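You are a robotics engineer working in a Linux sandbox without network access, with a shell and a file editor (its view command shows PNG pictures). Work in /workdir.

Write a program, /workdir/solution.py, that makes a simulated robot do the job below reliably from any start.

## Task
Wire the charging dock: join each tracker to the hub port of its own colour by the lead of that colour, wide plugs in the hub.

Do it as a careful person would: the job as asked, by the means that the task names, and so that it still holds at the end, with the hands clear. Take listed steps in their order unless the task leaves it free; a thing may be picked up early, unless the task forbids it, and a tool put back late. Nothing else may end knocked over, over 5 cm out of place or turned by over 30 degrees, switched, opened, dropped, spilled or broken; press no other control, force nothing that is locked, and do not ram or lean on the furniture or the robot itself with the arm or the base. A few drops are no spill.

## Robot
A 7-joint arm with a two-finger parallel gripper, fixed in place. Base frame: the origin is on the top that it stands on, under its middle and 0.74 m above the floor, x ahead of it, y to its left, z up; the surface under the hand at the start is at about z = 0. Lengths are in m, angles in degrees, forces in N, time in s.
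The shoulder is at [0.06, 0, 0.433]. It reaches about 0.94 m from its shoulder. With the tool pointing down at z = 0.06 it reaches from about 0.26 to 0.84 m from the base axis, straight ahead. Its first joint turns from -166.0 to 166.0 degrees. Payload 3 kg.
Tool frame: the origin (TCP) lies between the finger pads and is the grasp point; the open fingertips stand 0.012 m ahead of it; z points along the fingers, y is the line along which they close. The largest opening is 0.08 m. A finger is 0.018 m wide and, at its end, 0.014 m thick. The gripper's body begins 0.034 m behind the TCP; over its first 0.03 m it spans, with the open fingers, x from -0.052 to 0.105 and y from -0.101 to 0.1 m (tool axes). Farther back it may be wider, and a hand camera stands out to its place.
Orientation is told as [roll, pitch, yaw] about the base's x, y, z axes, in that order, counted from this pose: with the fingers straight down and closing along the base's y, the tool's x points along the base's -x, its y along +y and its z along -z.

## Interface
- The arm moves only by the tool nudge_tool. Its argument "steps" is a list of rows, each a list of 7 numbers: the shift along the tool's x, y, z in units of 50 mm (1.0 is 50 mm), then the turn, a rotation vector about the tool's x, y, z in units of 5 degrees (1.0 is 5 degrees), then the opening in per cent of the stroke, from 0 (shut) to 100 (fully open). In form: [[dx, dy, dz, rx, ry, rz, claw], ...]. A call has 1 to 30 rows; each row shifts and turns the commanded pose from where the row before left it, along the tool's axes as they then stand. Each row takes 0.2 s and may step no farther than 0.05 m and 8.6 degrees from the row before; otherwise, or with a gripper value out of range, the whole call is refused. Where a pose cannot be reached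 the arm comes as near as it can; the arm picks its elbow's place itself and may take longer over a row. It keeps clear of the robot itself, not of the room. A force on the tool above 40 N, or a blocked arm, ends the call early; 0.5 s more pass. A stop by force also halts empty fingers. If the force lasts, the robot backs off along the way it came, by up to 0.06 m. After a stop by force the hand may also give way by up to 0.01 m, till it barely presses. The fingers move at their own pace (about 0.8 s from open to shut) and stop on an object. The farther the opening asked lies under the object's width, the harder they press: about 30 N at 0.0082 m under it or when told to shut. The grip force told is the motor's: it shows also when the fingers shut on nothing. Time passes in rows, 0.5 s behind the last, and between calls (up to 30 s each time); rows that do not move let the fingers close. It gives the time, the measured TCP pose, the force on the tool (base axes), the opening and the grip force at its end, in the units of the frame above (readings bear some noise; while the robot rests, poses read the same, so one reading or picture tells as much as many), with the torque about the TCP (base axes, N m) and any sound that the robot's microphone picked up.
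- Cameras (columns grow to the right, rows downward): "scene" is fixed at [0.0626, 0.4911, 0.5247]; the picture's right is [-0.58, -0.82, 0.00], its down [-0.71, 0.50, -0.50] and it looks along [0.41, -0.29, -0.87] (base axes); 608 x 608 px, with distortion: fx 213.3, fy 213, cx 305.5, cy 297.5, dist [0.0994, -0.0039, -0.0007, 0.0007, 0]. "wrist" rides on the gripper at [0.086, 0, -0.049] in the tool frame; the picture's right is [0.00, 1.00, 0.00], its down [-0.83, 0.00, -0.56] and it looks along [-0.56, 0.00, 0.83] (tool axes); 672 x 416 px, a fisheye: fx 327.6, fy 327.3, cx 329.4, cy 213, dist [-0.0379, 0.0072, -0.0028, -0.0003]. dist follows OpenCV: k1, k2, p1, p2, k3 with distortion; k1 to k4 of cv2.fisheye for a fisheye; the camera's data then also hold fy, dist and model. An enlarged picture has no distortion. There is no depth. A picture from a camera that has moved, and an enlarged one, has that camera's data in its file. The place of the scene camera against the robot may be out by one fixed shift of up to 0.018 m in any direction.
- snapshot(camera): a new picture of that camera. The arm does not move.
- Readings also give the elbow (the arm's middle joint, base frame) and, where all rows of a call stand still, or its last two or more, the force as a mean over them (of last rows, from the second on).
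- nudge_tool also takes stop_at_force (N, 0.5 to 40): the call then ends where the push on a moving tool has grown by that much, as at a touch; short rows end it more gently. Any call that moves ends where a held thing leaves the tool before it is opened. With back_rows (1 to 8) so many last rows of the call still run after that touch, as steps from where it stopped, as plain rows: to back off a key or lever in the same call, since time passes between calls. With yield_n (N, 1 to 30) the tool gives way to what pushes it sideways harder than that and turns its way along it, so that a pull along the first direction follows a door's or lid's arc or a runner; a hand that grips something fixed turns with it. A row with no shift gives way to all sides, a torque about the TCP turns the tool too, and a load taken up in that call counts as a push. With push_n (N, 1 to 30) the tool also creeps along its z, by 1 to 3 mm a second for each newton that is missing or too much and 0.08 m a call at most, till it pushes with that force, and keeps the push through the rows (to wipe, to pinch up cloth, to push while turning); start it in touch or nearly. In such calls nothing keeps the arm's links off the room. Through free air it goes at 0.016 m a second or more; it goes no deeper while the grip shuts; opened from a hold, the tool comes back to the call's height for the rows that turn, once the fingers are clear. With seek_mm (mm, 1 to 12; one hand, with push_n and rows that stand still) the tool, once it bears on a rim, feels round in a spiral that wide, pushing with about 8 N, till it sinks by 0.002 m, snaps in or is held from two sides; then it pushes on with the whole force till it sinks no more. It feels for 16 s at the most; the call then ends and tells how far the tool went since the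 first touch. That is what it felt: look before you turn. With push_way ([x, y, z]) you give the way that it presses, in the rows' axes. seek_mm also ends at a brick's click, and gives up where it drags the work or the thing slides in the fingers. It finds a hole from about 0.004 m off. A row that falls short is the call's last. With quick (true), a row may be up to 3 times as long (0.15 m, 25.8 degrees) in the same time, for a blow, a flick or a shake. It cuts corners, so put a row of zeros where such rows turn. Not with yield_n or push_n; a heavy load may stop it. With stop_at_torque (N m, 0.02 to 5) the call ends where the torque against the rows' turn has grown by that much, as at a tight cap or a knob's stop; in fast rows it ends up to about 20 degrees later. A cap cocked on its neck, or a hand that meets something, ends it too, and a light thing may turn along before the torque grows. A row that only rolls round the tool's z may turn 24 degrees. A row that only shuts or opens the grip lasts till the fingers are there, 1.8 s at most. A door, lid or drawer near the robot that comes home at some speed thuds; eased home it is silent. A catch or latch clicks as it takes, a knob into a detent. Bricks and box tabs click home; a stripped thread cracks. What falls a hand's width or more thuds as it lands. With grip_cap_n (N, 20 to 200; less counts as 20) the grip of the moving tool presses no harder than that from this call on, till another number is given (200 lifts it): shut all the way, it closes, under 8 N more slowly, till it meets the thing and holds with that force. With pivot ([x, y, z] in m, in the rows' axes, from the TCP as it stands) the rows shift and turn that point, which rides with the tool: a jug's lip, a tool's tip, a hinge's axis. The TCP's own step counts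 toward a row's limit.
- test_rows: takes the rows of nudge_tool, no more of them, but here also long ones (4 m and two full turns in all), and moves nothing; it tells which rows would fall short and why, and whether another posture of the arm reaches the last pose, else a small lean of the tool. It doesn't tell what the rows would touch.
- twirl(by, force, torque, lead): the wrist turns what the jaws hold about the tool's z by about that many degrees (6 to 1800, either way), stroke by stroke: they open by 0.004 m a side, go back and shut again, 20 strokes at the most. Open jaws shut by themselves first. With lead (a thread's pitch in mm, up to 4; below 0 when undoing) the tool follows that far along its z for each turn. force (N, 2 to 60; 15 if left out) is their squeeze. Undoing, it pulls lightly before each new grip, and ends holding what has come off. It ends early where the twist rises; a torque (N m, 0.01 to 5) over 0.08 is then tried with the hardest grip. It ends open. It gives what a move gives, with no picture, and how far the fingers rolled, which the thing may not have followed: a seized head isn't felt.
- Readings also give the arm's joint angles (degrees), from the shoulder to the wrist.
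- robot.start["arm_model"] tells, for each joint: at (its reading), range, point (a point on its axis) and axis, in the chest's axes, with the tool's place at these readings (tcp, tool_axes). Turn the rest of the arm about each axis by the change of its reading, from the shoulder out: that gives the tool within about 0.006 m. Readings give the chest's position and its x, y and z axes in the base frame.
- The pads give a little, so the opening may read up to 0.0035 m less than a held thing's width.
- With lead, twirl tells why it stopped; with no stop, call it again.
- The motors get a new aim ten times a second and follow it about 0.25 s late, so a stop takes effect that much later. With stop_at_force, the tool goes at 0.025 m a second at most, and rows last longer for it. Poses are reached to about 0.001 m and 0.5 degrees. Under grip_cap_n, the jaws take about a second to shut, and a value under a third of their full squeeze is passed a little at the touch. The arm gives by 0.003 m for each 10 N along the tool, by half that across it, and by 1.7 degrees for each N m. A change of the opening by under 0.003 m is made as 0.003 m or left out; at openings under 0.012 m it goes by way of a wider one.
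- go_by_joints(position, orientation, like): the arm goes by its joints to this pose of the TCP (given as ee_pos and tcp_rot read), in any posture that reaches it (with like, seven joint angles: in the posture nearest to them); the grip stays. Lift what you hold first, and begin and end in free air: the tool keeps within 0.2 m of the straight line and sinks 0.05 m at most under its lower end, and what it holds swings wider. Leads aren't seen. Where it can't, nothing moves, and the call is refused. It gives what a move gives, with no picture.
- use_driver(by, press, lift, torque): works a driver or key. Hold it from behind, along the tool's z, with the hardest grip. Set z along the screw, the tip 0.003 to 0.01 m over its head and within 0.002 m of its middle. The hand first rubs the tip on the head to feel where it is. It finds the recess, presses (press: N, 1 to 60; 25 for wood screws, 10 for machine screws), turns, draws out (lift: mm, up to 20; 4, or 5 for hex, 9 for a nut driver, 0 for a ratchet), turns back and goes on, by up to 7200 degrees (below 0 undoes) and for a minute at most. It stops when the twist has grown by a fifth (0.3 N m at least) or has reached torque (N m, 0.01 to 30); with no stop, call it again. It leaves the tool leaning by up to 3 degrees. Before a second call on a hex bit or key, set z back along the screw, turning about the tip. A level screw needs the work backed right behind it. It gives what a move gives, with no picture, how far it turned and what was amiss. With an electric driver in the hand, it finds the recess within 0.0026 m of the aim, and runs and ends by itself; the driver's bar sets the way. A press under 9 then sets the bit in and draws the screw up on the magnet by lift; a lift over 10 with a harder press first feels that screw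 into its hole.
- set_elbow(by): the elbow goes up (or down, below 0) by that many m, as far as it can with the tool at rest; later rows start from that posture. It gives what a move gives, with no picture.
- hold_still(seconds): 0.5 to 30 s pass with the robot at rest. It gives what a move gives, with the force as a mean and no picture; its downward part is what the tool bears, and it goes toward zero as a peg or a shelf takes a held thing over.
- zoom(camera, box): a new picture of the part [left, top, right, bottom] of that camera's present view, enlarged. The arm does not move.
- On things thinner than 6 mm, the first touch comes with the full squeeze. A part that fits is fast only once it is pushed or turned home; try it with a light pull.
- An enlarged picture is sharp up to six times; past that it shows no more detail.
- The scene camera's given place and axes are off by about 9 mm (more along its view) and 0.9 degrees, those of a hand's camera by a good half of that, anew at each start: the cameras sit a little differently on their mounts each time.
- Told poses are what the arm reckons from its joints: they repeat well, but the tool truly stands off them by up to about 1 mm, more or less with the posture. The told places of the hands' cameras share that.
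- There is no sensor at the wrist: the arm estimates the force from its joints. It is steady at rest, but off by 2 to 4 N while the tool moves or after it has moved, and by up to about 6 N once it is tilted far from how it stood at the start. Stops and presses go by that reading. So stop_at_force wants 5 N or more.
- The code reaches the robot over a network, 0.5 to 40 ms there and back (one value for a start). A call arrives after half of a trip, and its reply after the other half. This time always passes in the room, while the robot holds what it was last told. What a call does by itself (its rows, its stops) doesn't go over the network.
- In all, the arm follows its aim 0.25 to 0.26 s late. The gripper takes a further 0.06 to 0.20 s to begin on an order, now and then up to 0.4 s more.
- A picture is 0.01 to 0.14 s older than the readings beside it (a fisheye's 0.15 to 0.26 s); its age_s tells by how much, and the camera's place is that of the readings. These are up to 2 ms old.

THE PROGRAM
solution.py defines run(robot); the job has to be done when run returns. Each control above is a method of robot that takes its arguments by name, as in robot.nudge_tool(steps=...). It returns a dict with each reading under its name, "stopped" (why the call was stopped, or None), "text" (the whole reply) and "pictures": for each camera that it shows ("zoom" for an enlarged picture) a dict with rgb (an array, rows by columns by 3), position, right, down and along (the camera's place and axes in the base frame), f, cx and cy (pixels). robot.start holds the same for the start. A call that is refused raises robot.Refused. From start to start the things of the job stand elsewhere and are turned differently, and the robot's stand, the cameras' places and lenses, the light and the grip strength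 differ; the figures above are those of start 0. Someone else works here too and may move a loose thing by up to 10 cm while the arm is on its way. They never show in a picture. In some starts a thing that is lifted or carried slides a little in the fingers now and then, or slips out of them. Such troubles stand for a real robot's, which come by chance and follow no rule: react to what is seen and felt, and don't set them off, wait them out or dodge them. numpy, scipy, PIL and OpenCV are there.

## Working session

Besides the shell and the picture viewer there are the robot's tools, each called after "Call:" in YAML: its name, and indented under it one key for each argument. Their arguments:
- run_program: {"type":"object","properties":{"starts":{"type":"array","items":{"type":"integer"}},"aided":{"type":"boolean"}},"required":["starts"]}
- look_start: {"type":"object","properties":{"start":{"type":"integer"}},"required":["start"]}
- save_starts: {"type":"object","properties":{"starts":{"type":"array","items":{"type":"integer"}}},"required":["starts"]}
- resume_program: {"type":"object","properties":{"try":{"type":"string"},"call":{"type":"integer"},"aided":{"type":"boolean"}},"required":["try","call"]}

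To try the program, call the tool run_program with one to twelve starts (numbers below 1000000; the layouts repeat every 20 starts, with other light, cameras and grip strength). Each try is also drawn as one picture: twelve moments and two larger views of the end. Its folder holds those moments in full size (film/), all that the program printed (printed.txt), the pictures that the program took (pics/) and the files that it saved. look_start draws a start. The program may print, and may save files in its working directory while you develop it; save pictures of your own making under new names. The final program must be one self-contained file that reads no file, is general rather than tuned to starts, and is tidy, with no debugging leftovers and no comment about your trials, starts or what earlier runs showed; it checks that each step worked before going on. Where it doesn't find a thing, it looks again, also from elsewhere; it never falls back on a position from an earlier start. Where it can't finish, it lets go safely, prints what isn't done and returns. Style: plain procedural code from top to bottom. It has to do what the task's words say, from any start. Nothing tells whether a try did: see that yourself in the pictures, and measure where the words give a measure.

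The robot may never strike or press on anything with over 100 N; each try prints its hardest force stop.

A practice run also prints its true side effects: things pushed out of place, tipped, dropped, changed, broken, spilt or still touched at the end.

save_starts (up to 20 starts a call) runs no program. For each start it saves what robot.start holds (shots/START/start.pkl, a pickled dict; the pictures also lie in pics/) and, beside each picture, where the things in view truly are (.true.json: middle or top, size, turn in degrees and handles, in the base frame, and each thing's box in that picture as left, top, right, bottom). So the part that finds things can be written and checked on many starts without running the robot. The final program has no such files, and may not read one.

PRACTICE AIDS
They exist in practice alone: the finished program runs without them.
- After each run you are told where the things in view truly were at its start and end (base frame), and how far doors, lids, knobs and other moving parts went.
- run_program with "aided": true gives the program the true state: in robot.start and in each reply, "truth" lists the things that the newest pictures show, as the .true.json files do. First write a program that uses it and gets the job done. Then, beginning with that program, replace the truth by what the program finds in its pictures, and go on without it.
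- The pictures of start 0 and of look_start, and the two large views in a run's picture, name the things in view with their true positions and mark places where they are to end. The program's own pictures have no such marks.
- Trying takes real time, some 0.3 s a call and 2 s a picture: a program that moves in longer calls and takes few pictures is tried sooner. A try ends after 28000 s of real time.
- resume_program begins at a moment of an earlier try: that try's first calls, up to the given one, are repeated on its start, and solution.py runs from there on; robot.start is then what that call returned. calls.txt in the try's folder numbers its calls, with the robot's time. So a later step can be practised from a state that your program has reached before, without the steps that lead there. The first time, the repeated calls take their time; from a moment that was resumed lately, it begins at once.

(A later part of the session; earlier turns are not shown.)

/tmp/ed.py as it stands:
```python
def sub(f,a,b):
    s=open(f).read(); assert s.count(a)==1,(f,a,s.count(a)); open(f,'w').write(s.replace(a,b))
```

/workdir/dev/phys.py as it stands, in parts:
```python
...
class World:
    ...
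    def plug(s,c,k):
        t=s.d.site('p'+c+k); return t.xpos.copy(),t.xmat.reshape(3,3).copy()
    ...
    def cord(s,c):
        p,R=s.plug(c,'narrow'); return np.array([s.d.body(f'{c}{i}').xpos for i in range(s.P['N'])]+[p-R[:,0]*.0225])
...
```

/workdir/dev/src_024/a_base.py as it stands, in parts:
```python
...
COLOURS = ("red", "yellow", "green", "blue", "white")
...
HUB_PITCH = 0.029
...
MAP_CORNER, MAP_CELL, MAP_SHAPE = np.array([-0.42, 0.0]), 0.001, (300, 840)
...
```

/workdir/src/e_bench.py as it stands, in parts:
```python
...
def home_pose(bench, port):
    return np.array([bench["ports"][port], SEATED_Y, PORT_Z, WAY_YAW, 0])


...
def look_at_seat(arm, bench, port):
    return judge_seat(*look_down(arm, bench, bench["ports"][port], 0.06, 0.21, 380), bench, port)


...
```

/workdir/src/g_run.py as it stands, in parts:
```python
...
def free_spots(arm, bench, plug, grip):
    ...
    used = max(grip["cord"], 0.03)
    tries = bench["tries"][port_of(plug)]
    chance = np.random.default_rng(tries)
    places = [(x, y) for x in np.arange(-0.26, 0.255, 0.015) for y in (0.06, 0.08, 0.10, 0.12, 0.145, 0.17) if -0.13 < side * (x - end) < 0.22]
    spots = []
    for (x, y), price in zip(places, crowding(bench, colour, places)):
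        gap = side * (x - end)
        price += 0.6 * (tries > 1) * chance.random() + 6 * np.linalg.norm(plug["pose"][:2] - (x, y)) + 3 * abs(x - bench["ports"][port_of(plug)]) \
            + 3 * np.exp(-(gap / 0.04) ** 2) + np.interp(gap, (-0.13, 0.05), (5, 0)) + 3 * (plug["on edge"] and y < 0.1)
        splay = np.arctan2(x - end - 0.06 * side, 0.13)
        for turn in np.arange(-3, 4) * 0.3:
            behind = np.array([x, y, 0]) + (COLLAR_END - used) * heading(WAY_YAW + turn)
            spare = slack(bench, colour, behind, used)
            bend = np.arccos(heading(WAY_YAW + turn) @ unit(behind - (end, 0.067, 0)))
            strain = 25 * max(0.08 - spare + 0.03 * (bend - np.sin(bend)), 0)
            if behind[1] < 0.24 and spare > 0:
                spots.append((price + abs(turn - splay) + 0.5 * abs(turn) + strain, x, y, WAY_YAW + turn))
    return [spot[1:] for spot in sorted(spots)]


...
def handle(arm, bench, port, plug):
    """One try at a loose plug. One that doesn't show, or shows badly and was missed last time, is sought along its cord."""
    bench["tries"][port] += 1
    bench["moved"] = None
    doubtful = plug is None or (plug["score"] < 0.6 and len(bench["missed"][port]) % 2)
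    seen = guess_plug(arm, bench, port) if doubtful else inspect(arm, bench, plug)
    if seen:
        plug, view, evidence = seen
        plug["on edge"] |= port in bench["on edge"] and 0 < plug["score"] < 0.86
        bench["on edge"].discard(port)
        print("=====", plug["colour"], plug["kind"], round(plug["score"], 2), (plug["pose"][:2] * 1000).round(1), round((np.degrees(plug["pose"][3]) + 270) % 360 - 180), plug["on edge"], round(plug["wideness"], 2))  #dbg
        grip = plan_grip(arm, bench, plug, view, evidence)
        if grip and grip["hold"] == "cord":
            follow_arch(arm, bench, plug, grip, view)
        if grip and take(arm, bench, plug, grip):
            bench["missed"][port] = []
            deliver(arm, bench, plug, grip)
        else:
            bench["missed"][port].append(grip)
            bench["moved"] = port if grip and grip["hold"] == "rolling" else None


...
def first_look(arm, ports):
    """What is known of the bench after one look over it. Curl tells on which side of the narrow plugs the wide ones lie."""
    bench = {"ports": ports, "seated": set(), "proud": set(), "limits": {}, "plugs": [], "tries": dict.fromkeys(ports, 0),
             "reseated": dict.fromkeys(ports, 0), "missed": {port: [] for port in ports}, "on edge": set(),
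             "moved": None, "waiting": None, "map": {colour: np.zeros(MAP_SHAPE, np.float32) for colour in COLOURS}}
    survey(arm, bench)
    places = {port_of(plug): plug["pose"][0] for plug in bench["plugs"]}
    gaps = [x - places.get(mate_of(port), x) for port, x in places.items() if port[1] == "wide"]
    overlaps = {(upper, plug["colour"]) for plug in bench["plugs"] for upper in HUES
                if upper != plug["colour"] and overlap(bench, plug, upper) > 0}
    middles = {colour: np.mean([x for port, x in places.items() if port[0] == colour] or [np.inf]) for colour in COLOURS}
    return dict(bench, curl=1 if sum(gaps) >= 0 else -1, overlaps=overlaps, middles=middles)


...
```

```bash
cd /workdir; python3 - <<'E'
import sys; sys.path.insert(0,'/tmp')
from ed import sub
sub('/workdir/src/g_run.py','''            + 3 * np.exp(-(gap / 0.04) ** 2) + np.interp(gap, (-0.13, 0.05), (5, 0)) + 3 * (plug["on edge"] and y < 0.1)
''','''            + 3 * np.exp(-(gap / 0.04) ** 2) + np.interp(gap, (-0.13, 0.05), (5, 0))
        if y < 0.1 and (plug["on edge"] or bench["waiting"] and abs(x) < 3 * HUB_PITCH):
            price += 3
''')
E
python3 /tmp/t.py > /tmp/t_after.txt; diff /tmp/t_before.txt /tmp/t_after.txt; dev/mk.sh; cat dev/fv.sh; (STIFF=0.1 LIMIT=700 dev/ord.sh a16 '' 16 &  STIFF=0.1 LIMIT=700 dev/ord.sh a9 '' 9; wait); cat /tmp/a16.log /tmp/a9.log | tail
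```

```text
17c17
<  9 022_start109 gn gw yn yw bw bn rn rw ww wn
---
>  9 022_start109 gn (bw -63 28->25 170 34) gw yn yw bw bn rn rw ww wn
23c23
< 14 022_start114 gn gw (rn 133 127->70 170 -17) (yw 153 36->250 60 0) yn yw rn rw bw bn ww wn
---
> 14 022_start114 gn gw (rn 133 127->70 170 -17) (yw 153 36->250 60 0) yn yw bw bn rn rw ww wn
25c25
< 16 022_start116 gn gw yn yw bw bn rn rw ww wn
---
> 16 022_start116 gn (bw -90 20->-19 100 17) gw yn yw bw bn rn rw ww wn
1663 solution.py
#!/bin/bash
# compact stand-in trace
grep -v '^  #' $1/$2.txt | grep -v '^in hand\|^seek snap\|^{\|^survey\|^seat' | awk '/^=====/{printf "\n%s ", substr($0,7); next}{printf "| %s ", $0}' | sed 's/  */ /g; s/ False//; s/step \[-\?0. -\?0.\] //; s/out \[-\?0. -\?0.\] //; s/ refused 0//; s/run-in 0 //; s/roll 0 //; s/turn 0 //' | cut -c1-${3:-230}; echo
16 OK   ops 24 pops 1 t 445 hard 44 cpu 347
9 OK   ops 14 pops 0 t 322 hard 14 cpu 221
```

```bash
cd /workdir; dev/fv.sh /tmp/a16 16; dev/fv.sh /tmp/a9 9
```

```text
0 green narrow 1.0 [-55. 24.1] -1 -0.46 | grip body at 0 tilt 25 open 18 out [0. 1.] price 0.05 | [held] greennarrow | press True False 0.011 [-0.6585940308857432, -0.8163342563093011, -4.373979865011825] 
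1 blue wide 1.0 [-89.5 20.1] -9 0.33 | grip body at 0 tilt 25 open 22 out [0. 7.] price 0.05 | [held] bluewide | put down [-35. 100.] 17 | [touch] ('bluewide', 'f-1', (-31.0, 113.0, 12.0)) ('greenwide', 'f-1', (-21.0, 115.0, 9.0))
2 green wide 1.0 [-35.9 127.4] 76 0.33 | grip body at -3 tilt 14 turn -10 open 26 run-in 34 price 1.77 | [held] greenwide | put down [-95. 60.] 17 
3 green wide 1.0 [-100. 67.9] 34 0.42 | grip collar at -23 tilt 7 open 12 run-in -1 price 0.50 | [held] greenwide | press True False 0.0043 [-1.277375127392691, -0.9896565127404128, -4.354207998659702] 
4 yellow narrow 1.0 [67.4 28.9] -13 -0.41 | grip body at 0 tilt 25 open 18 price 0.05 | [held] yellownarrow | press True False 0.011 [0.6678541029924423, -0.8774740799108112, -3.3917493211824867] 
5 yellow wide 1.0 [135.5 24.3] -21 0.31 | grip body at 0 tilt 25 turn 10 open 26 out [0. 2.] price 0.17 | [held] yellowwide | press True False 0.0151 [1.8472462293067404, -0.6144982238664229, -7.2705772266844395] 
6 blue wide 0.98 [-81.3 103.8] 40 0.44 | grip collar at -24 tilt 7 turn -8 open 15 run-in -2 price 2.23 | [touch] ('green5', 'f1', (-116.0, 124.0, 3.0)) | [held] bluewide 
7 blue narrow 0.96 [-131.4 22.5] -40 -0.43 | grip body at 0 tilt 14 turn 10 roll 8 open 22 price 0.36 | [held] bluenarrow | press False False 0.0112 [-0.8125293241445706, -0.803109616722993, -3.6729086315935895] | short 4.1 | [tou
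8 blue narrow 0.55 [-116. 16.5] 0 -0.0 | grip collar at -23 tilt 7 open 12 run-in -2 out [0. 9.] price 0.50 | [held] | take failed 0.0 0.0 
9 blue narrow 0.55 [-118.1 16.2] -1 0.05 | grip body at 0 tilt 25 open 18 out [0. 9.] price 1.27 | [held] bluenarrow | take failed 0.0 0.0059 
10 blue narrow 0.0 [-128.1 25.7] -24 0.0 | grip cord at -15 tilt 7 open 12 out [24. 55.] price 4.03 | arch 0.97 [ 5. 5. 19.] | [held] blue14 | [touch] ('blue14', 'f1', (-106.0, 73.0, 49.0)) ('blue15', 'f1', (-112.0, 61.0, 48.0)) (
11 blue narrow 0.55 [-118.6 16.3] 0 -0.01 | grip body at 0 tilt 7 open 18 out [0. 9.] price 2.36 | [touch] ('world', 'tool', (-19.0, -1.0, 56.0)) ('world', 'tool', (-78.0, -1.0, 56.0)) | [held] bluenarrow | take failed 6.2 0.0059 
12 red narrow 0.99 [167.6 78.5] -2 -0.4 | grip collar at -23 tilt 7 open 12 run-in -2 out [ 1. 25.] price 0.50 | [held] rednarrow | press True False 0.0045 [1.6651709096925347, -0.8842697615397537, -2.542101119324566] 
13 red wide 1.0 [239.9 73.8] 38 0.42 | grip collar at -23 tilt 7 open 12 run-in -2 price 0.50 | [held] redwide 
14 white wide 0.95 [-266.4 91.5] 20 0.44 | grip collar at -23 tilt 7 open 12 run-in -2 price 0.58 | [held] whitewide | press True False 0.0049 [4.121038106281601, -0.9545546889854928, -3.585224310515156] 
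15 white narrow 0.75 [-220.4 117.6] -68 0.06 | grip body at -3 tilt 25 open 18 run-in 34 price 2.35 | [held] whitenarrow | put down [-140. 80.] -34 
16 white narrow 0.81 [-133.1 90.2] -31 -0.29 | grip body at 0 tilt 14 open 18 price 1.13 | [held] whitenarrow 
17 blue narrow 0.56 [-120. 16.4] -2 0.02 | grip collar at -24 tilt 7 turn -8 open 15 run-in -2 out [0. 9.] price 2.79 | [held] | take failed -0.0 0.0 
18 blue narrow 0.54 [-117.7 16.2] -1 0.05 | grip any at -12 tilt 7 open 18 out [0. 9.] price 3.32 | [held] bluenarrow | [touch] ('bluenarrow', 'f-1', (-112.0, 30.0, 39.0)) ('bluenarrow', 'f1', (-124.0, 23.0, 39.0)) ('bluenarrow', 
19 blue narrow 0.0 [-128.9 22.6] -29 0.0 | grip cord at -80 tilt 20 turn 4 open 12 out [-15. 48.] price 5.89 | arch 0.97 [ 1. -0. 13.] | [held] blue11 | [touch] ('blue11', 'f-1', (-77.0, 130.0, 30.0)) ('blue11', 'f1', (-79.0, 136.
20 blue narrow 0.56 [-118.5 16.3] 1 -0.01 | grip body at 1 tilt 35 open 18 out [0. 9.] price 4.64 | [held] bluenarrow | take failed 0.1 0.006 
21 blue narrow 0.0 [-133.6 28.1] -38 0.0 | grip cord at -80 tilt 20 turn 13 open 12 out [-11. 49.] price 7.92 | arch 0.98 [2. 1. 9.] | [held] blue11 | [touch] ('blue11', 'f1', (-72.0, 135.0, 28.0)) ('blue11', 'f-1', (-72.0, 128.0,
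22 blue narrow 0.55 [-118.6 16.3] 1 -0.0 | grip collar at -23 tilt 7 open 12 run-in -2 out [0. 9.] price 4.87 | [pop] ('blue', 'narrow') | [held] bluenarrow | take failed 0.0 0.0015 
23 blue narrow 1.0 [-114.1 22.9] -16 -0.44 | grip body at -5 tilt 14 turn 10 open 22 out [0. 1.] price 5.43 | [held] bluenarrow | All five leads are plugged in. 


0 yellow narrow 0.99 [54.4 99.8] -11 -0.45 | grip body at 0 tilt 14 open 18 price 0.00 | [held] yellownarrow | press True False 0.011 [-0.6426319597059115, -0.8910786821858555, -4.537041926105964] 
1 yellow wide 0.98 [111.8 96.4] -78 0.44 | grip body at 0 tilt 14 roll 8 open 22 price 0.24 | [held] yellowwide 
2 blue wide 1.0 [-58.5 24.2] -24 0.31 | grip body at 0 tilt 25 turn 10 roll 4 open 26 out [0. 1.] price 0.29 | [held] bluewide | press True False 0.015 [-0.270608696960841, -0.742030881768373, -3.779509795464997] 
3 blue narrow 0.99 [-113.4 33.5] -37 -0.32 | grip body at 1 tilt 35 turn 19 open 27 price 0.79 | [held] bluenarrow | press True False 0.011 [0.1948825750992205, -0.8053125975327755, -2.899853231419409] 
4 green narrow 1.0 [-51.6 82.2] 5 -0.51 | grip body at 0 tilt 25 open 18 price 0.05 | [held] greennarrow | press True False 0.011 [-1.4041924697950001, -0.9727584573450131, -0.8326782445931341] 
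5 green wide 0.7 [-5.3 28.9] 53 0.27 | grip cord at -16 tilt 20 turn -27 open 18 out [-46. 38.] price 4.14 | arch 0.98 [-0. -0. -1.] | [held] green0 | put down [-155. 100.] 17 
6 green wide 1.0 [-163.5 95.9] 12 0.41 | grip body at 0 tilt 25 open 22 price 0.05 | [held] greenwide | seek 2.6 None | press False False 0.0151 [1.770170562487888, -0.9975973625206945, 0.05659904770533827] | short 3.1 | [held] gr
7 green wide proud | [held] greenwide | press True 0.0044 [0.04536499660369499, -0.311834816937706, -0.1097296901064725] 
8 red narrow 0.92 [153.5 66.6] -5 -0.43 | grip collar at -24 tilt 7 turn -8 open 15 run-in -2 out [ 4. 43.] price 1.29 | [held] rednarrow | press True False 0.0045 [0.4796124474480262, -0.8845542683383608, -3.201112403123001] 
9 red wide 1.0 [216. 57.2] 29 0.45 | grip collar at -23 tilt 7 open 12 run-in -2 price 0.50 | [held] redwide 
10 white wide 0.9 [-247.4 64.1] 27 0.36 | grip any at -24 tilt 30 open 12 out [-16. 32.] price 3.66 | [held] white0 | [touch] ('white0', 'f-1', (-273.0, 119.0, 16.0)) ('white0', 'f1', (-271.0, 108.0, 16.0)) ('white0', 'f1', (-276.
11 white wide 0.95 [-256.6 86.6] 28 0.37 | grip collar at -23 tilt 7 open 12 run-in -2 out [-6. 12.] price 0.50 | [held] whitewide | press True False 0.0044 [1.4234725979580238, -1.225367098150156, -2.4038844107087165] 
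12 white narrow 0.84 [-214.2 108.3] -66 -0.22 | grip cord at -100 tilt 7 turn 4 open 12 out [ 65. -25.] price 4.93 | arch 0.94 [-3. -1. 9.] | [held] white11 
13 white narrow 0.83 [-144.1 137.6] -70 -0.25 | grip body at 0 tilt 25 open 18 price 1.66 | [touch] ('green8', 'f1', (-144.0, 157.0, 3.0)) | [held] whitenarrow | press True False 0.011 [-0.7850514783890129, -0.9472199133247554, -0
```

```bash
cd /workdir; grep -v '^  #' /tmp/a16/16.txt | awk '/^===== 7 |^=====.*blue narrow 0.96/{f=1} f{print; n++} n>22{exit}' | cut -c1-330; ls /tmp/a16 | head
```

```text
===== 7 blue narrow 0.96 [-131.4   22.5] -40 False -0.43
grip body at 0 tilt 14 turn 10 roll 8 open 22 run-in 0 out [0. 0.] price 0.36 refused 0
   [held] bluenarrow
in hand narrow [-0.2  0.1  0.3 -6.7  9. ]
press False False 0.0112 [-0.8125293241445706, -0.803109616722993, -3.6729086315935895]
short 4.1
   [touch] ('bluenarrow', 'f1', (-124.0, 9.0, 39.0)) ('bluenarrow', 'f1', (-124.0, 26.0, 32.0)) ('bluenarrow', 'f-1', (-112.0, 28.0, 38.0)) ('bluenarrow', 'f1', (-124.0, 9.0, 38.0))
in hand narrow [-0.4 -1.5 -0.3  6.4  5.7]
   [touch] ('bluenarrow', 'f1', (-124.0, 9.0, 39.0)) ('bluenarrow', 'f1', (-124.0, 26.0, 32.0)) ('bluenarrow', 'f-1', (-112.0, 28.0, 38.0)) ('bluenarrow', 'f1', (-124.0, 9.0, 38.0))
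   [touch] ('bluenarrow', 'f-1', (-112.0, 29.0, 38.0)) ('bluenarrow', 'f1', (-124.0, 10.0, 39.0)) ('bluenarrow', 'f1', (-124.0, 9.0, 38.0)) ('bluenarrow', 'f1', (-124.0, 26.0, 32.0))
in hand narrow [ 0.5 -0.3 -0.4  1.5 14.1]
   [touch] ('bluenarrow', 'f1', (-124.0, 10.0, 39.0)) ('bluenarrow', 'f1', (-124.0, 9.0, 38.0)) ('bluenarrow', 'f-1', (-112.0, 28.0, 38.0)) ('bluenarrow', 'f1', (-124.0, 26.0, 32.0))
   [touch] ('bluenarrow', 'f1', (-124.0, 29.0, 38.0)) ('bluenarrow', 'f1', (-124.0, 10.0, 39.0)) ('bluenarrow', 'f1', (-124.0, 10.0, 38.0)) ('bluenarrow', 'f1', (-124.0, 26.0, 32.0))
put down [-35. 100.] -17
   [touch] ('bluenarrow', 'f-1', (-112.0, 29.0, 38.0)) ('bluenarrow', 'f1', (-124.0, 10.0, 39.0)) ('bluenarrow', 'f1', (-124.0, 9.0, 38.0)) ('bluenarrow', 'f1', (-124.0, 26.0, 32.0))
===== 8 blue narrow 0.55 [-116.    16.5] 0 False -0.0
grip collar at -23 tilt 7 turn 0 roll 0 open 12 run-in -2 out [0. 9.] price 0.50 refused 0
   [held]
take failed 0.0 0.0
===== 9 blue narrow 0.55 [-118.1   16.2] -1 False 0.05
grip body at 0 tilt 25 turn 0 roll 0 open 18 run-in 0 out [0. 9.] price 1.27 refused 0
   [held] bluenarrow
take failed 0.0 0.0059
16.pkl
16.txt
code.py
```

```bash
cd /workdir; python3 - <<'E'
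import sys; sys.path.insert(0,'/tmp')
from ed import sub
sub('/workdir/src/g_run.py','''    """One try at a loose plug. One that doesn't show, or shows badly and was missed last time, is sought along its cord."""
    bench["tries"][port] += 1
    bench["moved"] = None
''','''    """One try at a loose plug. One that doesn't show, or shows badly, may be in its port after all; else it is sought along its cord."""
    bench["tries"][port] += 1
    bench["moved"] = None
    at_port = plug is None or (plug["score"] < 0.7 and np.linalg.norm((plug["pose"] - home_pose(bench, port))[:2]) < 0.025)
    if at_port and bench["tries"][port] > 1:
        look_at_seat(arm, bench, port)
        if port in bench["seated"]:
            return
''')
sub('/workdir/src/g_run.py','''"proud": set(), "limits": {}, "plugs": [], "tries": dict.fromkeys(ports, 0),
             "reseated": dict.fromkeys(ports, 0), "missed": {port: [] for port in ports}, "on edge": set(),
             "moved": None, "waiting": None, "map": {colour: np.zeros(MAP_SHAPE, np.float32) for colour in COLOURS}}
''','''"proud": set(), "on edge": set(), "plugs": [], "moved": None, "waiting": None,
             "limits": dict.fromkeys(ports, 0.0), "tries": dict.fromkeys(ports, 0), "reseated": dict.fromkeys(ports, 0),
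             "missed": {port: [] for port in ports}, "map": {colour: np.zeros(MAP_SHAPE, np.float32) for colour in COLOURS}}
''')
E
dev/mk.sh; (STIFF=0.1 LIMIT=700 dev/ord.sh a16 '' 16 &  STIFF=0.1 LIMIT=700 dev/ord.sh a9 '' 2; wait); cat /tmp/a16.log /tmp/a9.log | tail; dev/fv.sh /tmp/a16 16 150;  dev/fv.sh /tmp/a9 2 150
```

```text
1668 solution.py
16 OK   ops 16 pops 0 t 345 hard 44 cpu 280
2 OK   ops 14 pops 1 t 348 hard 0 cpu 308

0 green narrow 1.0 [-55. 24.1] -1 -0.46 | grip body at 0 tilt 25 open 18 out [0. 1.] price 0.05 | [held] greennarrow | press True False 0.011 [-0.6585
1 blue wide 1.0 [-89.5 20.1] -9 0.33 | grip body at 0 tilt 25 open 22 out [0. 7.] price 0.05 | [held] bluewide | put down [-35. 100.] 17 | [touch] ('b
2 green wide 1.0 [-35.9 127.4] 76 0.33 | grip body at -3 tilt 14 turn -10 open 26 run-in 34 price 1.77 | [held] greenwide | put down [-95. 60.] 17 
3 green wide 1.0 [-100. 67.9] 34 0.42 | grip collar at -23 tilt 7 open 12 run-in -1 price 0.50 | [held] greenwide | press True False 0.0043 [-1.277375
4 yellow narrow 1.0 [67.4 28.9] -13 -0.41 | grip body at 0 tilt 25 open 18 price 0.05 | [held] yellownarrow | press True False 0.011 [0.66785410299244
5 yellow wide 1.0 [135.5 24.3] -21 0.31 | grip body at 0 tilt 25 turn 10 open 26 out [0. 2.] price 0.17 | [held] yellowwide | press True False 0.0151 
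6 blue wide 0.98 [-81.3 103.8] 40 0.44 | grip collar at -24 tilt 7 turn -8 open 15 run-in -2 price 2.23 | [touch] ('green5', 'f1', (-116.0, 124.0, 3.0
7 blue narrow 0.96 [-131.4 22.5] -40 -0.43 | grip body at 0 tilt 14 turn 10 roll 8 open 22 price 0.36 | [held] bluenarrow | press False False 0.0112 [
8 blue narrow 0.55 [-116. 16.5] 0 -0.0 | grip collar at -23 tilt 7 open 12 run-in -2 out [0. 9.] price 0.50 | [held] | take failed 0.0 0.0 
9 blue narrow proud | [held] bluenarrow | take failed -0.0 0.0015 
10 blue narrow proud | [held] | press True 0.0043 [1.339854043338151, -8.610145781485913, -2.0120465483812247] 
11 red narrow 1.0 [168.4 79.8] -2 -0.51 | grip collar at -23 tilt 7 open 12 run-in -2 out [ 1. 24.] price 0.50 | [held] rednarrow 
12 red wide 1.0 [239.6 75. ] 38 0.43 | grip collar at -23 tilt 7 open 12 run-in -2 price 0.50 | [held] redwide | press True False 0.0046 [2.6386175646
13 white wide 0.95 [-266.4 91.4] 20 0.44 | grip collar at -23 tilt 7 open 12 run-in -1 price 0.58 | [held] whitewide | press True False 0.0045 [2.1859
14 white narrow 0.87 [-225.4 112.1] -72 0.22 | grip body at -3 tilt 25 open 18 run-in 33 price 2.38 | [held] whitenarrow | put down [-140. 80.] -34 
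15 white narrow 0.86 [-132.4 91. ] -33 -0.31 | grip body at 0 tilt 14 open 18 price 1.13 | [held] whitenarrow | All five leads are plugged in. 


0 green narrow 1.0 [-74.8 93. ] -35 -0.41 | grip body at 0 tilt 25 open 18 price 0.05 | [held] greennarrow | press True False 0.011 [-0.59568021374175
1 green wide 1.0 [-42.8 49.4] 52 0.44 | grip body at 0 tilt 14 roll -8 open 22 price 0.24 | [held] greenwide | press True False 0.0152 [-1.53313691348
2 yellow wide 1.0 [155.5 35.3] -12 0.44 | grip body at 0 tilt 14 open 22 price 0.00 | [held] yellowwide | put down [250. 60.] 0 
3 yellow narrow 1.0 [84.6 51.8] -24 -0.42 | grip body at 0 tilt 14 open 18 price 0.00 | [held] yellownarrow | press True False 0.011 [-0.4408075101784
4 yellow wide 1.0 [248.3 54.2] 7 0.39 | grip body at 0 tilt 14 open 22 price 0.00 | [held] yellowwide | press True False 0.0151 [0.049697420932249055,
5 red wide 1.0 [142.3 161.6] 0 0.44 | grip collar at -23 tilt 7 open 12 run-in -1 price 0.50 | [held] redwide 
6 red narrow 0.84 [-89.2 68.5] -25 -0.27 | grip cord at -20 tilt 7 open 12 out [25. 55.] price 3.67 | arch 0.97 [0. 0. 1.] | [held] red15 | put down [
7 red narrow 1.0 [-101.4 139.9] -52 -0.44 | grip body at 0 tilt 14 open 18 out [8. 6.] price 0.00 | [held] rednarrow | seek 2.6 None | press False Fal
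8 red narrow 1.0 [109.4 41.7] 39 -0.38 | grip body at 0 tilt 25 roll -8 open 18 price 0.35 | [held] rednarrow 
9 blue wide 1.0 [-123.1 49. ] 3 0.44 | grip body at 0 tilt 14 open 22 price 0.00 | [held] bluewide | press True False 0.0151 [-0.47592507238358134, -0
10 blue narrow 0.99 [-207.1 19.8] -38 -0.34 | grip body at -5 tilt 14 roll 11 open 18 out [0. 1.] price 0.93 | [held] bluenarrow 
11 white wide 0.94 [-229. 104.1] 2 0.34 | grip collar at -23 tilt 7 open 12 run-in -2 out [-1. 22.] price 0.50 | [held] whitewide | press True False 0
12 white narrow 0.68 [-229.6 78.9] -67 -0.03 | grip cord at -32 tilt 7 roll 3 open 12 out [55. 24.] price 3.94 | arch 0.95 [0. 0. 2.] | [held] white14
13 white narrow 0.92 [-168.3 58.2] -50 -0.36 | grip body at 0 tilt 25 roll 8 open 18 price 0.29 | [held] whitenarrow | press True False 0.0111 [1.1972
```

```bash
cd /workdir; cp -r src dev/src_025
```

```text
(no output)
```

Call:
run_program:
  starts: [176,169,162,168,173,161,163,164,166,172,179,167]
  aided: true

```text
start 176: the program ran to its end; ended at 435 s after 280 calls; force stops 0; side effects: none; picture: runs/025_start176/film.png
truly, at the start (base frame, m): red lead middle [0.571, 0.475, 0.002]; wide red plug middle [0.604, 0.376, 0.005], turned -179.0 degrees; narrow red plug middle [0.544, 0.376, 0.005], turned -179.0 degrees; yellow lead middle [0.498, 0.401, 0.002]; wide yellow plug middle [0.51, 0.298, 0.005], turned 170.0 degrees; narrow yellow plug middle [0.451, 0.309, 0.005], turned 170.0 degrees; green lead middle [0.354, 0.394, 0.002]; wide green plug middle [0.381, 0.294, 0.005], turned 179.0 degrees; narrow green plug middle [0.321, 0.296, 0.005], turned 179.0 degrees; blue lead middle [0.276, 0.395, 0.002]; wide blue plug middle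 [0.285, 0.292, 0.005], turned 168.0 degrees; narrow blue plug middle [0.227, 0.305, 0.005], turned 168.0 degrees; white lead middle [0.046, 0.445, 0.002]; wide white plug middle [0.11, 0.363, 0.005], turned -159.0 degrees; narrow white plug middle [0.054, 0.342, 0.005], turned -159.0 degrees
truly, at the end (base frame, m): red lead middle [0.42, 0.363, 0.02]; wide red plug middle [0.346, 0.284, 0.034], turned 180.0 degrees; narrow red plug middle [0.492, 0.286, 0.033], turned -178.0 degrees; yellow lead middle [0.47, 0.354, 0.019]; wide yellow plug middle [0.376, 0.285, 0.033], turned 178.0 degrees; narrow yellow plug middle [0.564, 0.286, 0.034], turned -177.0 degrees; green lead middle [0.217, 0.37, 0.017]; wide green plug middle [0.317, 0.285, 0.033], turned -179.0 degrees; narrow green plug middle [0.114, 0.287, 0.033], turned 178.0 degrees; blue lead middle [0.346, 0.374, 0.016]; wide blue plug middle [0.433, 0.285, 0.034], turned -180.0 degrees; narrow blue plug middle [0.257, 0.286, 0.033], turned 178.0 degrees; white lead middle [0.296, 0.367, 0.023]; wide white plug middle [0.404, 0.284, 0.034], turned -180.0 degrees; narrow white plug middle [0.185, 0.286, 0.035], turned 179.0 degrees
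All five leads are plugged in.
real s 1933 cpu 94.6

start 169: the program ran to its end; ended at 509 s after 299 calls; force stops 1, the hardest at 40 N; side effects: none; picture: runs/025_start169/film.png
truly, at the start (base frame, m): red lead middle [0.472, 0.412, 0.002]; wide red plug middle [0.493, 0.309, 0.005], turned 175.0 degrees; narrow red plug middle [0.433, 0.316, 0.005], turned 175.0 degrees; yellow lead middle [0.378, 0.413, 0.002]; wide yellow plug middle [0.389, 0.309, 0.005], turned 169.0 degrees; narrow yellow plug middle [0.33, 0.322, 0.005], turned 169.0 degrees; green lead middle [0.236, 0.419, 0.003]; wide green plug middle [0.28, 0.328, 0.005], turned -174.0 degrees; narrow green plug middle [0.226, 0.314, 0.005], turned -172.0 degrees; blue lead middle [0.224, 0.353, 0.002]; wide blue plug middle [0.212, 0.248, 0.005], turned 154.0 degrees; narrow blue plug middle [0.158, 0.277, 0.005], turned 160.0 degrees; white lead middle [-0.046, 0.357, 0.002]; wide white plug middle [0.034, 0.29, 0.005], turned -147.0 degrees; narrow white plug middle [-0.017, 0.258, 0.005], turned -147.0 degrees
truly, at the end (base frame, m): red lead middle [0.32, 0.314, 0.021]; wide red plug middle [0.246, 0.234, 0.034], turned 180.0 degrees; narrow red plug middle [0.392, 0.236, 0.034], turned -177.0 degrees; yellow lead middle [0.368, 0.305, 0.019]; wide yellow plug middle [0.276, 0.235, 0.034], turned 177.0 degrees; narrow yellow plug middle [0.463, 0.236, 0.034], turned -173.0 degrees; green lead middle [0.118, 0.32, 0.017]; wide green plug middle [0.217, 0.235, 0.034], turned -178.0 degrees; narrow green plug middle [0.014, 0.236, 0.034], turned 177.0 degrees; blue lead middle [0.246, 0.323, 0.017]; wide blue plug middle [0.333, 0.235, 0.035], turned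 -179.0 degrees; narrow blue plug middle [0.157, 0.236, 0.034], turned 180.0 degrees; white lead middle [0.195, 0.317, 0.023]; wide white plug middle [0.304, 0.235, 0.034], turned -178.0 degrees; narrow white plug middle [0.085, 0.236, 0.035], turned 180.0 degrees; cooler middle [-0.158, 0.393, 0.053], turned 180.0 degrees
All five leads are plugged in.
real s 2562 cpu 102.1

start 162: the program ran to its end; ended at 489 s after 312 calls; force stops 0; side effects: none; picture: runs/025_start162/film.png
truly, at the start (base frame, m): red lead middle [0.381, 0.537, 0.0]; wide red plug middle [0.411, 0.438, 0.005], turned -180.0 degrees; narrow red plug middle [0.351, 0.439, 0.005], turned -180.0 degrees; yellow lead middle [0.427, 0.41, 0.004]; wide yellow plug middle [0.441, 0.309, 0.005], turned 171.0 degrees; narrow yellow plug middle [0.382, 0.319, 0.005], turned 171.0 degrees; green lead middle [0.283, 0.427, 0.002]; wide green plug middle [0.25, 0.329, 0.005], turned 145.0 degrees; narrow green plug middle [0.202, 0.364, 0.005], turned 145.0 degrees; blue lead middle [0.11, 0.455, 0.002]; wide blue plug middle [0.143, 0.356, 0.005], turned -179.0 degrees; narrow blue plug middle [0.083, 0.356, 0.005], turned -179.0 degrees; white lead middle [0.012, 0.473, 0.002]; wide white plug middle [0.046, 0.375, 0.005], turned -178.0 degrees; narrow white plug middle [-0.014, 0.374, 0.005], turned -178.0 degrees; cooler middle [-0.158, 0.443, 0.053], turned 180.0 degrees
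truly, at the end (base frame, m): red lead middle [0.352, 0.329, 0.021]; wide red plug middle [0.246, 0.284, 0.034], turned 180.0 degrees; narrow red plug middle [0.392, 0.286, 0.033], turned -177.0 degrees; yellow lead middle [0.373, 0.357, 0.023]; wide yellow plug middle [0.275, 0.285, 0.033], turned 179.0 degrees; narrow yellow plug middle [0.464, 0.287, 0.033], turned -178.0 degrees; green lead middle [0.119, 0.369, 0.017]; wide green plug middle [0.217, 0.285, 0.034], turned -179.0 degrees; narrow green plug middle [0.013, 0.286, 0.034], turned 180.0 degrees; blue lead middle [0.24, 0.374, 0.018]; wide blue plug middle [0.333, 0.285, 0.034], turned -179.0 degrees; narrow blue plug middle [0.157, 0.286, 0.034], turned 179.0 degrees; white lead middle [0.194, 0.366, 0.021]; wide white plug middle [0.304, 0.284, 0.034], turned -180.0 degrees; narrow white plug middle [0.085, 0.286, 0.035], turned 180.0 degrees; cooler middle [-0.158, 0.443, 0.053], turned 180.0 degrees
All five leads are plugged in.
real s 2465 cpu 93.8

start 168: the program ran to its end; ended at 438 s after 288 calls; force stops 0; side effects: none; picture: runs/025_start168/film.png
truly, at the start (base frame, m): red lead middle [0.373, 0.466, 0.002]; wide red plug middle [0.419, 0.372, 0.005], turned -170.0 degrees; narrow red plug middle [0.36, 0.364, 0.005], turned -170.0 degrees; yellow lead middle [0.275, 0.438, 0.002]; wide yellow plug middle [0.297, 0.337, 0.005], turned 175.0 degrees; narrow yellow plug middle [0.238, 0.343, 0.005], turned 175.0 degrees; green lead middle [0.333, 0.357, 0.007]; wide green plug middle [0.372, 0.262, 0.005], turned -177.0 degrees; narrow green plug middle [0.312, 0.26, 0.005], turned -177.0 degrees; blue lead middle [0.155, 0.432, 0.002]; wide blue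 plug middle [0.155, 0.328, 0.005], turned 163.0 degrees; narrow blue plug middle [0.098, 0.347, 0.005], turned 163.0 degrees; white lead middle [-0.017, 0.366, 0.002]; wide white plug middle [0.047, 0.284, 0.005], turned -159.0 degrees; narrow white plug middle [-0.01, 0.264, 0.005], turned -159.0 degrees
truly, at the end (base frame, m): red lead middle [0.319, 0.313, 0.021]; wide red plug middle [0.246, 0.234, 0.034], turned 180.0 degrees; narrow red plug middle [0.393, 0.236, 0.034], turned -180.0 degrees; yellow lead middle [0.368, 0.31, 0.025]; wide yellow plug middle [0.275, 0.234, 0.034], turned 180.0 degrees; narrow yellow plug middle [0.465, 0.236, 0.033], turned -178.0 degrees; green lead middle [0.137, 0.31, 0.021]; wide green plug middle [0.217, 0.235, 0.034], turned 180.0 degrees; narrow green plug middle [0.013, 0.236, 0.034], turned 179.0 degrees; blue lead middle [0.224, 0.309, 0.023]; wide blue plug middle [0.333, 0.235, 0.034], turned -178.0 degrees; narrow blue plug middle [0.157, 0.236, 0.034], turned -180.0 degrees; white lead middle [0.198, 0.315, 0.018]; wide white plug middle [0.304, 0.234, 0.034], turned 180.0 degrees; narrow white plug middle [0.085, 0.236, 0.034], turned 180.0 degrees; cooler middle [-0.158, 0.393, 0.053], turned 180.0 degrees
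All five leads are plugged in.
real s 2122 cpu 94.4

start 173: the program ran to its end; ended at 649 s after 344 calls; force stops 5, the hardest at 44 N; side effects: none; picture: runs/025_start173/film.png
truly, at the start (base frame, m): red lead middle [0.45, 0.507, 0.002]; wide red plug middle [0.509, 0.421, 0.005], turned -164.0 degrees; narrow red plug middle [0.451, 0.403, 0.005], turned -164.0 degrees; yellow lead middle [0.416, 0.515, 0.003]; wide yellow plug middle [0.399, 0.409, 0.005], turned 156.0 degrees; narrow yellow plug middle [0.348, 0.441, 0.005], turned 156.0 degrees; green lead middle [0.399, 0.416, 0.004]; wide green plug middle [0.446, 0.328, 0.005], turned -164.0 degrees; narrow green plug middle [0.388, 0.313, 0.005], turned -164.0 degrees; blue lead middle [0.232, 0.458, 0.002]; wide blue plug middle [0.275, 0.363, 0.005], turned -171.0 degrees; narrow blue plug middle [0.217, 0.357, 0.005], turned -175.0 degrees; white lead middle [0.181, 0.479, 0.004]; wide white plug middle [0.164, 0.376, 0.005], turned 154.0 degrees; narrow white plug middle [0.111, 0.404, 0.005], turned 154.0 degrees
truly, at the end (base frame, m): red lead middle [0.419, 0.365, 0.019]; wide red plug middle [0.346, 0.285, 0.034], turned 180.0 degrees; narrow red plug middle [0.492, 0.286, 0.034], turned -177.0 degrees; yellow lead middle [0.463, 0.371, 0.021]; wide yellow plug middle [0.375, 0.285, 0.034], turned 0.0 degrees; narrow yellow plug middle [0.564, 0.286, 0.034], turned -177.0 degrees; green lead middle [0.221, 0.37, 0.017]; wide green plug middle [0.316, 0.285, 0.034], turned -177.0 degrees; narrow green plug middle [0.114, 0.286, 0.034], turned 178.0 degrees; blue lead middle [0.338, 0.373, 0.02]; wide blue plug middle [0.432, 0.285, 0.034], turned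 -178.0 degrees; narrow blue plug middle [0.257, 0.286, 0.034], turned 179.0 degrees; white lead middle [0.297, 0.367, 0.023]; wide white plug middle [0.404, 0.285, 0.034], turned -180.0 degrees; narrow white plug middle [0.185, 0.286, 0.034], turned 180.0 degrees; cooler middle [-0.059, 0.443, 0.053], turned -180.0 degrees
All five leads are plugged in.
real s 3650 cpu 106.8

start 161: the program ran to its end; ended at 995 s after 612 calls; force stops 0; side effects: none; picture: runs/025_start161/film.png
truly, at the start (base frame, m): red lead middle [0.59, 0.426, 0.002]; wide red plug middle [0.608, 0.323, 0.005], turned 173.0 degrees; narrow red plug middle [0.548, 0.332, 0.005], turned 173.0 degrees; yellow lead middle [0.445, 0.454, 0.002]; wide yellow plug middle [0.486, 0.358, 0.005], turned -174.0 degrees; narrow yellow plug middle [0.427, 0.353, 0.005], turned -174.0 degrees; green lead middle [0.304, 0.458, 0.003]; wide green plug middle [0.361, 0.371, 0.005], turned -164.0 degrees; narrow green plug middle [0.303, 0.356, 0.005], turned -165.0 degrees; blue lead middle [0.281, 0.451, 0.004]; wide blue plug middle [0.255, 0.334, 0.005], turned 159.0 degrees; narrow blue plug middle [0.207, 0.402, 0.005], turned 155.0 degrees; white lead middle [0.133, 0.425, 0.002]; wide white plug middle [0.157, 0.324, 0.005], turned 177.0 degrees; narrow white plug middle [0.098, 0.329, 0.005], turned 177.0 degrees; cooler middle [-0.058, 0.443, 0.053], turned 180.0 degrees
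truly, at the end (base frame, m): red lead middle [0.42, 0.363, 0.021]; wide red plug middle [0.346, 0.284, 0.034], turned 180.0 degrees; narrow red plug middle [0.493, 0.286, 0.034], turned -179.0 degrees; yellow lead middle [0.471, 0.354, 0.02]; wide yellow plug middle [0.376, 0.285, 0.034], turned 178.0 degrees; narrow yellow plug middle [0.565, 0.286, 0.034], turned -179.0 degrees; green lead middle [0.226, 0.367, 0.017]; wide green plug middle [0.317, 0.285, 0.033], turned 179.0 degrees; narrow green plug middle [0.114, 0.286, 0.034], turned 177.0 degrees; blue lead middle [0.339, 0.372, 0.02]; wide blue plug middle [0.433, 0.285, 0.033], turned 0.0 degrees; narrow blue plug middle [0.258, 0.286, 0.033], turned 178.0 degrees; white lead middle [0.28, 0.383, 0.022]; wide white plug middle [0.428, 0.424, 0.011], turned 2.0 degrees; narrow white plug middle [0.185, 0.286, 0.034], turned 179.0 degrees; cooler middle [-0.058, 0.443, 0.053], turned 180.0 degrees
Not done: these plugs are not in their ports: wide white
real s 4032 cpu 334.4

start 163: the program ran to its end; ended at 570 s after 344 calls; force stops 3, the hardest at 46 N; side effects: none; picture: runs/025_start163/film.png
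truly, at the start (base frame, m): red lead middle [0.548, 0.388, 0.002]; wide red plug middle [0.526, 0.286, 0.005], turned 151.0 degrees; narrow red plug middle [0.474, 0.317, 0.005], turned 151.0 degrees; yellow lead middle [0.382, 0.342, 0.002]; wide yellow plug middle [0.418, 0.244, 0.005], turned -176.0 degrees; narrow yellow plug middle [0.358, 0.242, 0.005], turned -176.0 degrees; green lead middle [0.271, 0.365, 0.002]; wide green plug middle [0.304, 0.266, 0.005], turned -178.0 degrees; narrow green plug middle [0.244, 0.266, 0.005], turned -178.0 degrees; blue lead middle [0.191, 0.41, 0.002]; wide blue plug middle [0.189, 0.306, 0.005], turned 162.0 degrees; narrow blue plug middle [0.133, 0.325, 0.005], turned 162.0 degrees; white lead middle [0.021, 0.405, 0.002]; wide white plug middle [0.078, 0.318, 0.005], turned -164.0 degrees; narrow white plug middle [0.02, 0.302, 0.005], turned -164.0 degrees
truly, at the end (base frame, m): red lead middle [0.369, 0.313, 0.019]; wide red plug middle [0.296, 0.234, 0.034], turned 180.0 degrees; narrow red plug middle [0.442, 0.236, 0.033], turned -178.0 degrees; yellow lead middle [0.42, 0.303, 0.018]; wide yellow plug middle [0.326, 0.235, 0.033], turned 178.0 degrees; narrow yellow plug middle [0.515, 0.236, 0.034], turned -178.0 degrees; green lead middle [0.178, 0.316, 0.016]; wide green plug middle [0.267, 0.235, 0.033], turned 180.0 degrees; narrow green plug middle [0.063, 0.236, 0.034], turned 179.0 degrees; blue lead middle [0.272, 0.306, 0.025]; wide blue plug middle [0.382, 0.235, 0.034], turned -177.0 degrees; narrow blue plug middle [0.207, 0.236, 0.034], turned 180.0 degrees; white lead middle [0.246, 0.315, 0.018]; wide white plug middle [0.354, 0.234, 0.034], turned -180.0 degrees; narrow white plug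 middle [0.135, 0.236, 0.033], turned 180.0 degrees; cooler middle [-0.108, 0.393, 0.053], turned 180.0 degrees
All five leads are plugged in.
real s 2870 cpu 108.1

start 164: the program ran to its end; ended at 451 s after 288 calls; force stops 0; side effects: none; picture: runs/025_start164/film.png
truly, at the start (base frame, m): red lead middle [0.58, 0.437, 0.002]; wide red plug middle [0.579, 0.333, 0.005], turned 163.0 degrees; narrow red plug middle [0.522, 0.352, 0.005], turned 163.0 degrees; yellow lead middle [0.419, 0.416, 0.004]; wide yellow plug middle [0.467, 0.322, 0.005], turned -168.0 degrees; narrow yellow plug middle [0.408, 0.315, 0.005], turned -172.0 degrees; green lead middle [0.355, 0.471, 0.004]; wide green plug middle [0.347, 0.373, 0.005], turned 155.0 degrees; narrow green plug middle [0.292, 0.385, 0.005], turned 160.0 degrees; blue lead middle [0.236, 0.417, 0.002]; wide blue plug middle [0.274, 0.32, 0.005], turned -176.0 degrees; narrow blue plug middle [0.214, 0.317, 0.005], turned -176.0 degrees; white lead middle [0.137, 0.4, 0.002]; wide white plug middle [0.132, 0.296, 0.005], turned 161.0 degrees; narrow white plug middle [0.076, 0.317, 0.005], turned 161.0 degrees
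truly, at the end (base frame, m): red lead middle [0.42, 0.364, 0.021]; wide red plug middle [0.346, 0.284, 0.034], turned 180.0 degrees; narrow red plug middle [0.492, 0.286, 0.033], turned -178.0 degrees; yellow lead middle [0.451, 0.339, 0.02]; wide yellow plug middle [0.375, 0.285, 0.034], turned 179.0 degrees; narrow yellow plug middle [0.565, 0.286, 0.034], turned 180.0 degrees; green lead middle [0.22, 0.368, 0.015]; wide green plug middle [0.318, 0.285, 0.034], turned 178.0 degrees; narrow green plug middle [0.115, 0.286, 0.034], turned 174.0 degrees; blue lead middle [0.341, 0.374, 0.017]; wide blue plug middle [0.432, 0.285, 0.033], turned -177.0 degrees; narrow blue plug middle [0.257, 0.286, 0.034], turned 180.0 degrees; white lead middle [0.297, 0.366, 0.022]; wide white plug middle [0.404, 0.284, 0.034], turned -180.0 degrees; narrow white plug middle [0.186, 0.286, 0.033], turned 179.0 degrees; cooler middle [-0.058, 0.443, 0.053], turned 180.0 degrees
All five leads are plugged in.
real s 2251 cpu 95.0

start 166: the program ran to its end; ended at 520 s after 316 calls; force stops 0; side effects: none; picture: runs/025_start166/film.png
truly, at the start (base frame, m): red lead middle [0.484, 0.345, 0.002]; wide red plug middle [0.566, 0.281, 0.005], turned -145.0 degrees; narrow red plug middle [0.516, 0.247, 0.005], turned -145.0 degrees; yellow lead middle [0.344, 0.354, 0.003]; wide yellow plug middle [0.419, 0.288, 0.005], turned -151.0 degrees; narrow yellow plug middle [0.37, 0.249, 0.005], turned -155.0 degrees; green lead middle [0.311, 0.353, 0.003]; wide green plug middle [0.313, 0.246, 0.005], turned 170.0 degrees; narrow green plug middle [0.264, 0.267, 0.005], turned 167.0 degrees; blue lead middle [0.2, 0.379, 0.002]; wide blue plug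 middle [0.214, 0.276, 0.005], turned 170.0 degrees; narrow blue plug middle [0.155, 0.287, 0.005], turned 170.0 degrees; white lead middle [-0.019, 0.372, 0.002]; wide white plug middle [0.058, 0.302, 0.005], turned -149.0 degrees; narrow white plug middle [0.006, 0.272, 0.005], turned -149.0 degrees
truly, at the end (base frame, m): red lead middle [0.405, 0.276, 0.024]; wide red plug middle [0.296, 0.235, 0.034], turned 179.0 degrees; narrow red plug middle [0.443, 0.236, 0.034], turned -180.0 degrees; yellow lead middle [0.423, 0.302, 0.022]; wide yellow plug middle [0.326, 0.235, 0.034], turned 176.0 degrees; narrow yellow plug middle [0.514, 0.238, 0.034], turned -177.0 degrees; green lead middle [0.17, 0.32, 0.017]; wide green plug middle [0.267, 0.235, 0.034], turned -179.0 degrees; narrow green plug middle [0.064, 0.236, 0.034], turned 177.0 degrees; blue lead middle [0.292, 0.324, 0.016]; wide blue plug middle [0.383, 0.235, 0.034], turned -179.0 degrees; narrow blue plug middle [0.209, 0.236, 0.034], turned 175.0 degrees; white lead middle [0.247, 0.317, 0.023]; wide white plug middle [0.354, 0.234, 0.034], turned -180.0 degrees; narrow white plug middle [0.135, 0.236, 0.033], turned 179.0 degrees; cooler middle [-0.108, 0.393, 0.053], turned 180.0 degrees
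All five leads are plugged in.
real s 2680 cpu 97.6

start 172: the program ran to its end; ended at 584 s after 357 calls; force stops 1, the hardest at 40 N; side effects: none; picture: runs/025_start172/film.png
truly, at the start (base frame, m): red lead middle [0.546, 0.437, 0.003]; wide red plug middle [0.608, 0.361, 0.005], turned -162.0 degrees; narrow red plug middle [0.555, 0.328, 0.005], turned -163.0 degrees; yellow lead middle [0.498, 0.455, 0.003]; wide yellow plug middle [0.496, 0.351, 0.005], turned 166.0 degrees; narrow yellow plug middle [0.441, 0.369, 0.005], turned 162.0 degrees; green lead middle [0.393, 0.397, 0.002]; wide green plug middle [0.415, 0.296, 0.005], turned 176.0 degrees; narrow green plug middle [0.356, 0.301, 0.005], turned 176.0 degrees; blue lead middle [0.225, 0.413, 0.002]; wide blue plug middle [0.253, 0.313, 0.005], turned 178.0 degrees; narrow blue plug middle [0.193, 0.316, 0.005], turned 178.0 degrees; white lead middle [0.104, 0.513, 0.002]; wide white plug middle [0.162, 0.426, 0.005], turned -163.0 degrees; narrow white plug middle [0.104, 0.41, 0.005], turned -163.0 degrees
truly, at the end (base frame, m): red lead middle [0.434, 0.337, 0.019]; wide red plug middle [0.346, 0.285, 0.034], turned 179.0 degrees; narrow red plug middle [0.493, 0.286, 0.034], turned 179.0 degrees; yellow lead middle [0.47, 0.351, 0.02]; wide yellow plug middle [0.375, 0.285, 0.034], turned 180.0 degrees; narrow yellow plug middle [0.565, 0.286, 0.033], turned -180.0 degrees; green lead middle [0.218, 0.37, 0.017]; wide green plug middle [0.316, 0.285, 0.034], turned -178.0 degrees; narrow green plug middle [0.114, 0.286, 0.033], turned 177.0 degrees; blue lead middle [0.34, 0.374, 0.018]; wide blue plug middle [0.432, 0.285, 0.034], turned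 -178.0 degrees; narrow blue plug middle [0.258, 0.286, 0.034], turned 179.0 degrees; white lead middle [0.295, 0.367, 0.021]; wide white plug middle [0.404, 0.284, 0.034], turned -180.0 degrees; narrow white plug middle [0.185, 0.287, 0.033], turned 180.0 degrees; cooler middle [-0.058, 0.443, 0.053], turned 180.0 degrees
All five leads are plugged in.
real s 2947 cpu 103.6

start 179: the program ran to its end; ended at 634 s after 365 calls; force stops 0; side effects: none; picture: runs/025_start179/film.png
truly, at the start (base frame, m): red lead middle [0.492, 0.482, 0.002]; wide red plug middle [0.573, 0.416, 0.005], turned -146.0 degrees; narrow red plug middle [0.523, 0.384, 0.005], turned -146.0 degrees; yellow lead middle [0.359, 0.519, 0.002]; wide yellow plug middle [0.406, 0.425, 0.005], turned -170.0 degrees; narrow yellow plug middle [0.345, 0.417, 0.005], turned -172.0 degrees; green lead middle [0.392, 0.44, 0.002]; wide green plug middle [0.454, 0.362, 0.005], turned -162.0 degrees; narrow green plug middle [0.4, 0.333, 0.005], turned -159.0 degrees; blue lead middle [0.21, 0.455, 0.002]; wide blue plug middle [0.265, 0.366, 0.005], turned -166.0 degrees; narrow blue plug middle [0.206, 0.352, 0.005], turned -166.0 degrees; white lead middle [0.078, 0.468, 0.002]; wide white plug middle [0.154, 0.397, 0.005], turned -150.0 degrees; narrow white plug middle [0.102, 0.368, 0.005], turned -150.0 degrees; cooler middle [-0.058, 0.443, 0.053], turned 180.0 degrees
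truly, at the end (base frame, m): red lead middle [0.421, 0.365, 0.021]; wide red plug middle [0.346, 0.284, 0.034], turned 180.0 degrees; narrow red plug middle [0.492, 0.286, 0.034], turned -177.0 degrees; yellow lead middle [0.455, 0.363, 0.024]; wide yellow plug middle [0.375, 0.285, 0.033], turned -179.0 degrees; narrow yellow plug middle [0.564, 0.286, 0.034], turned -178.0 degrees; green lead middle [0.218, 0.366, 0.018]; wide green plug middle [0.318, 0.286, 0.034], turned 177.0 degrees; narrow green plug middle [0.113, 0.286, 0.034], turned 180.0 degrees; blue lead middle [0.345, 0.373, 0.016]; wide blue plug middle [0.433, 0.285, 0.034], turned -179.0 degrees; narrow blue plug middle [0.258, 0.286, 0.034], turned 178.0 degrees; white lead middle [0.293, 0.367, 0.029]; wide white plug middle [0.403, 0.285, 0.033], turned -178.0 degrees; narrow white plug middle [0.186, 0.286, 0.034], turned 179.0 degrees
All five leads are plugged in.
real s 3293 cpu 117.6

start 167: the program ran to its end; ended at 495 s after 275 calls; force stops 1, the hardest at 42 N; side effects: none; picture: runs/025_start167/film.png
truly, at the start (base frame, m): red lead middle [0.495, 0.405, 0.002]; wide red plug middle [0.571, 0.344, 0.005], turned -152.0 degrees; narrow red plug middle [0.526, 0.301, 0.005], turned -147.0 degrees; yellow lead middle [0.453, 0.427, 0.004]; wide yellow plug middle [0.484, 0.326, 0.005], turned -178.0 degrees; narrow yellow plug middle [0.424, 0.329, 0.005], turned 179.0 degrees; green lead middle [0.354, 0.448, 0.002]; wide green plug middle [0.382, 0.348, 0.005], turned 179.0 degrees; narrow green plug middle [0.322, 0.35, 0.005], turned 179.0 degrees; blue lead middle [0.214, 0.466, 0.002]; wide blue plug middle [0.273, 0.38, 0.005],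 turned -163.0 degrees; narrow blue plug middle [0.215, 0.363, 0.005], turned -163.0 degrees; white lead middle [0.17, 0.402, 0.002]; wide white plug middle [0.203, 0.297, 0.005], turned 165.0 degrees; narrow white plug middle [0.145, 0.314, 0.005], turned 165.0 degrees
truly, at the end (base frame, m): red lead middle [0.423, 0.361, 0.018]; wide red plug middle [0.346, 0.284, 0.034], turned 180.0 degrees; narrow red plug middle [0.493, 0.286, 0.034], turned -180.0 degrees; yellow lead middle [0.468, 0.355, 0.019]; wide yellow plug middle [0.375, 0.284, 0.034], turned 180.0 degrees; narrow yellow plug middle [0.563, 0.286, 0.034], turned -174.0 degrees; green lead middle [0.216, 0.37, 0.018]; wide green plug middle [0.317, 0.285, 0.034], turned -179.0 degrees; narrow green plug middle [0.114, 0.286, 0.034], turned 178.0 degrees; blue lead middle [0.346, 0.374, 0.016]; wide blue plug middle [0.433, 0.284, 0.034], turned -180.0 degrees; narrow blue plug middle [0.258, 0.286, 0.033], turned 179.0 degrees; white lead middle [0.29, 0.365, 0.02]; wide white plug middle [0.404, 0.284, 0.034], turned -180.0 degrees; narrow white plug middle [0.185, 0.286, 0.033], turned 180.0 degrees; cooler middle [-0.058, 0.443, 0.053], turned 180.0 degrees
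All five leads are plugged in.
real s 2466 cpu 89.2
```

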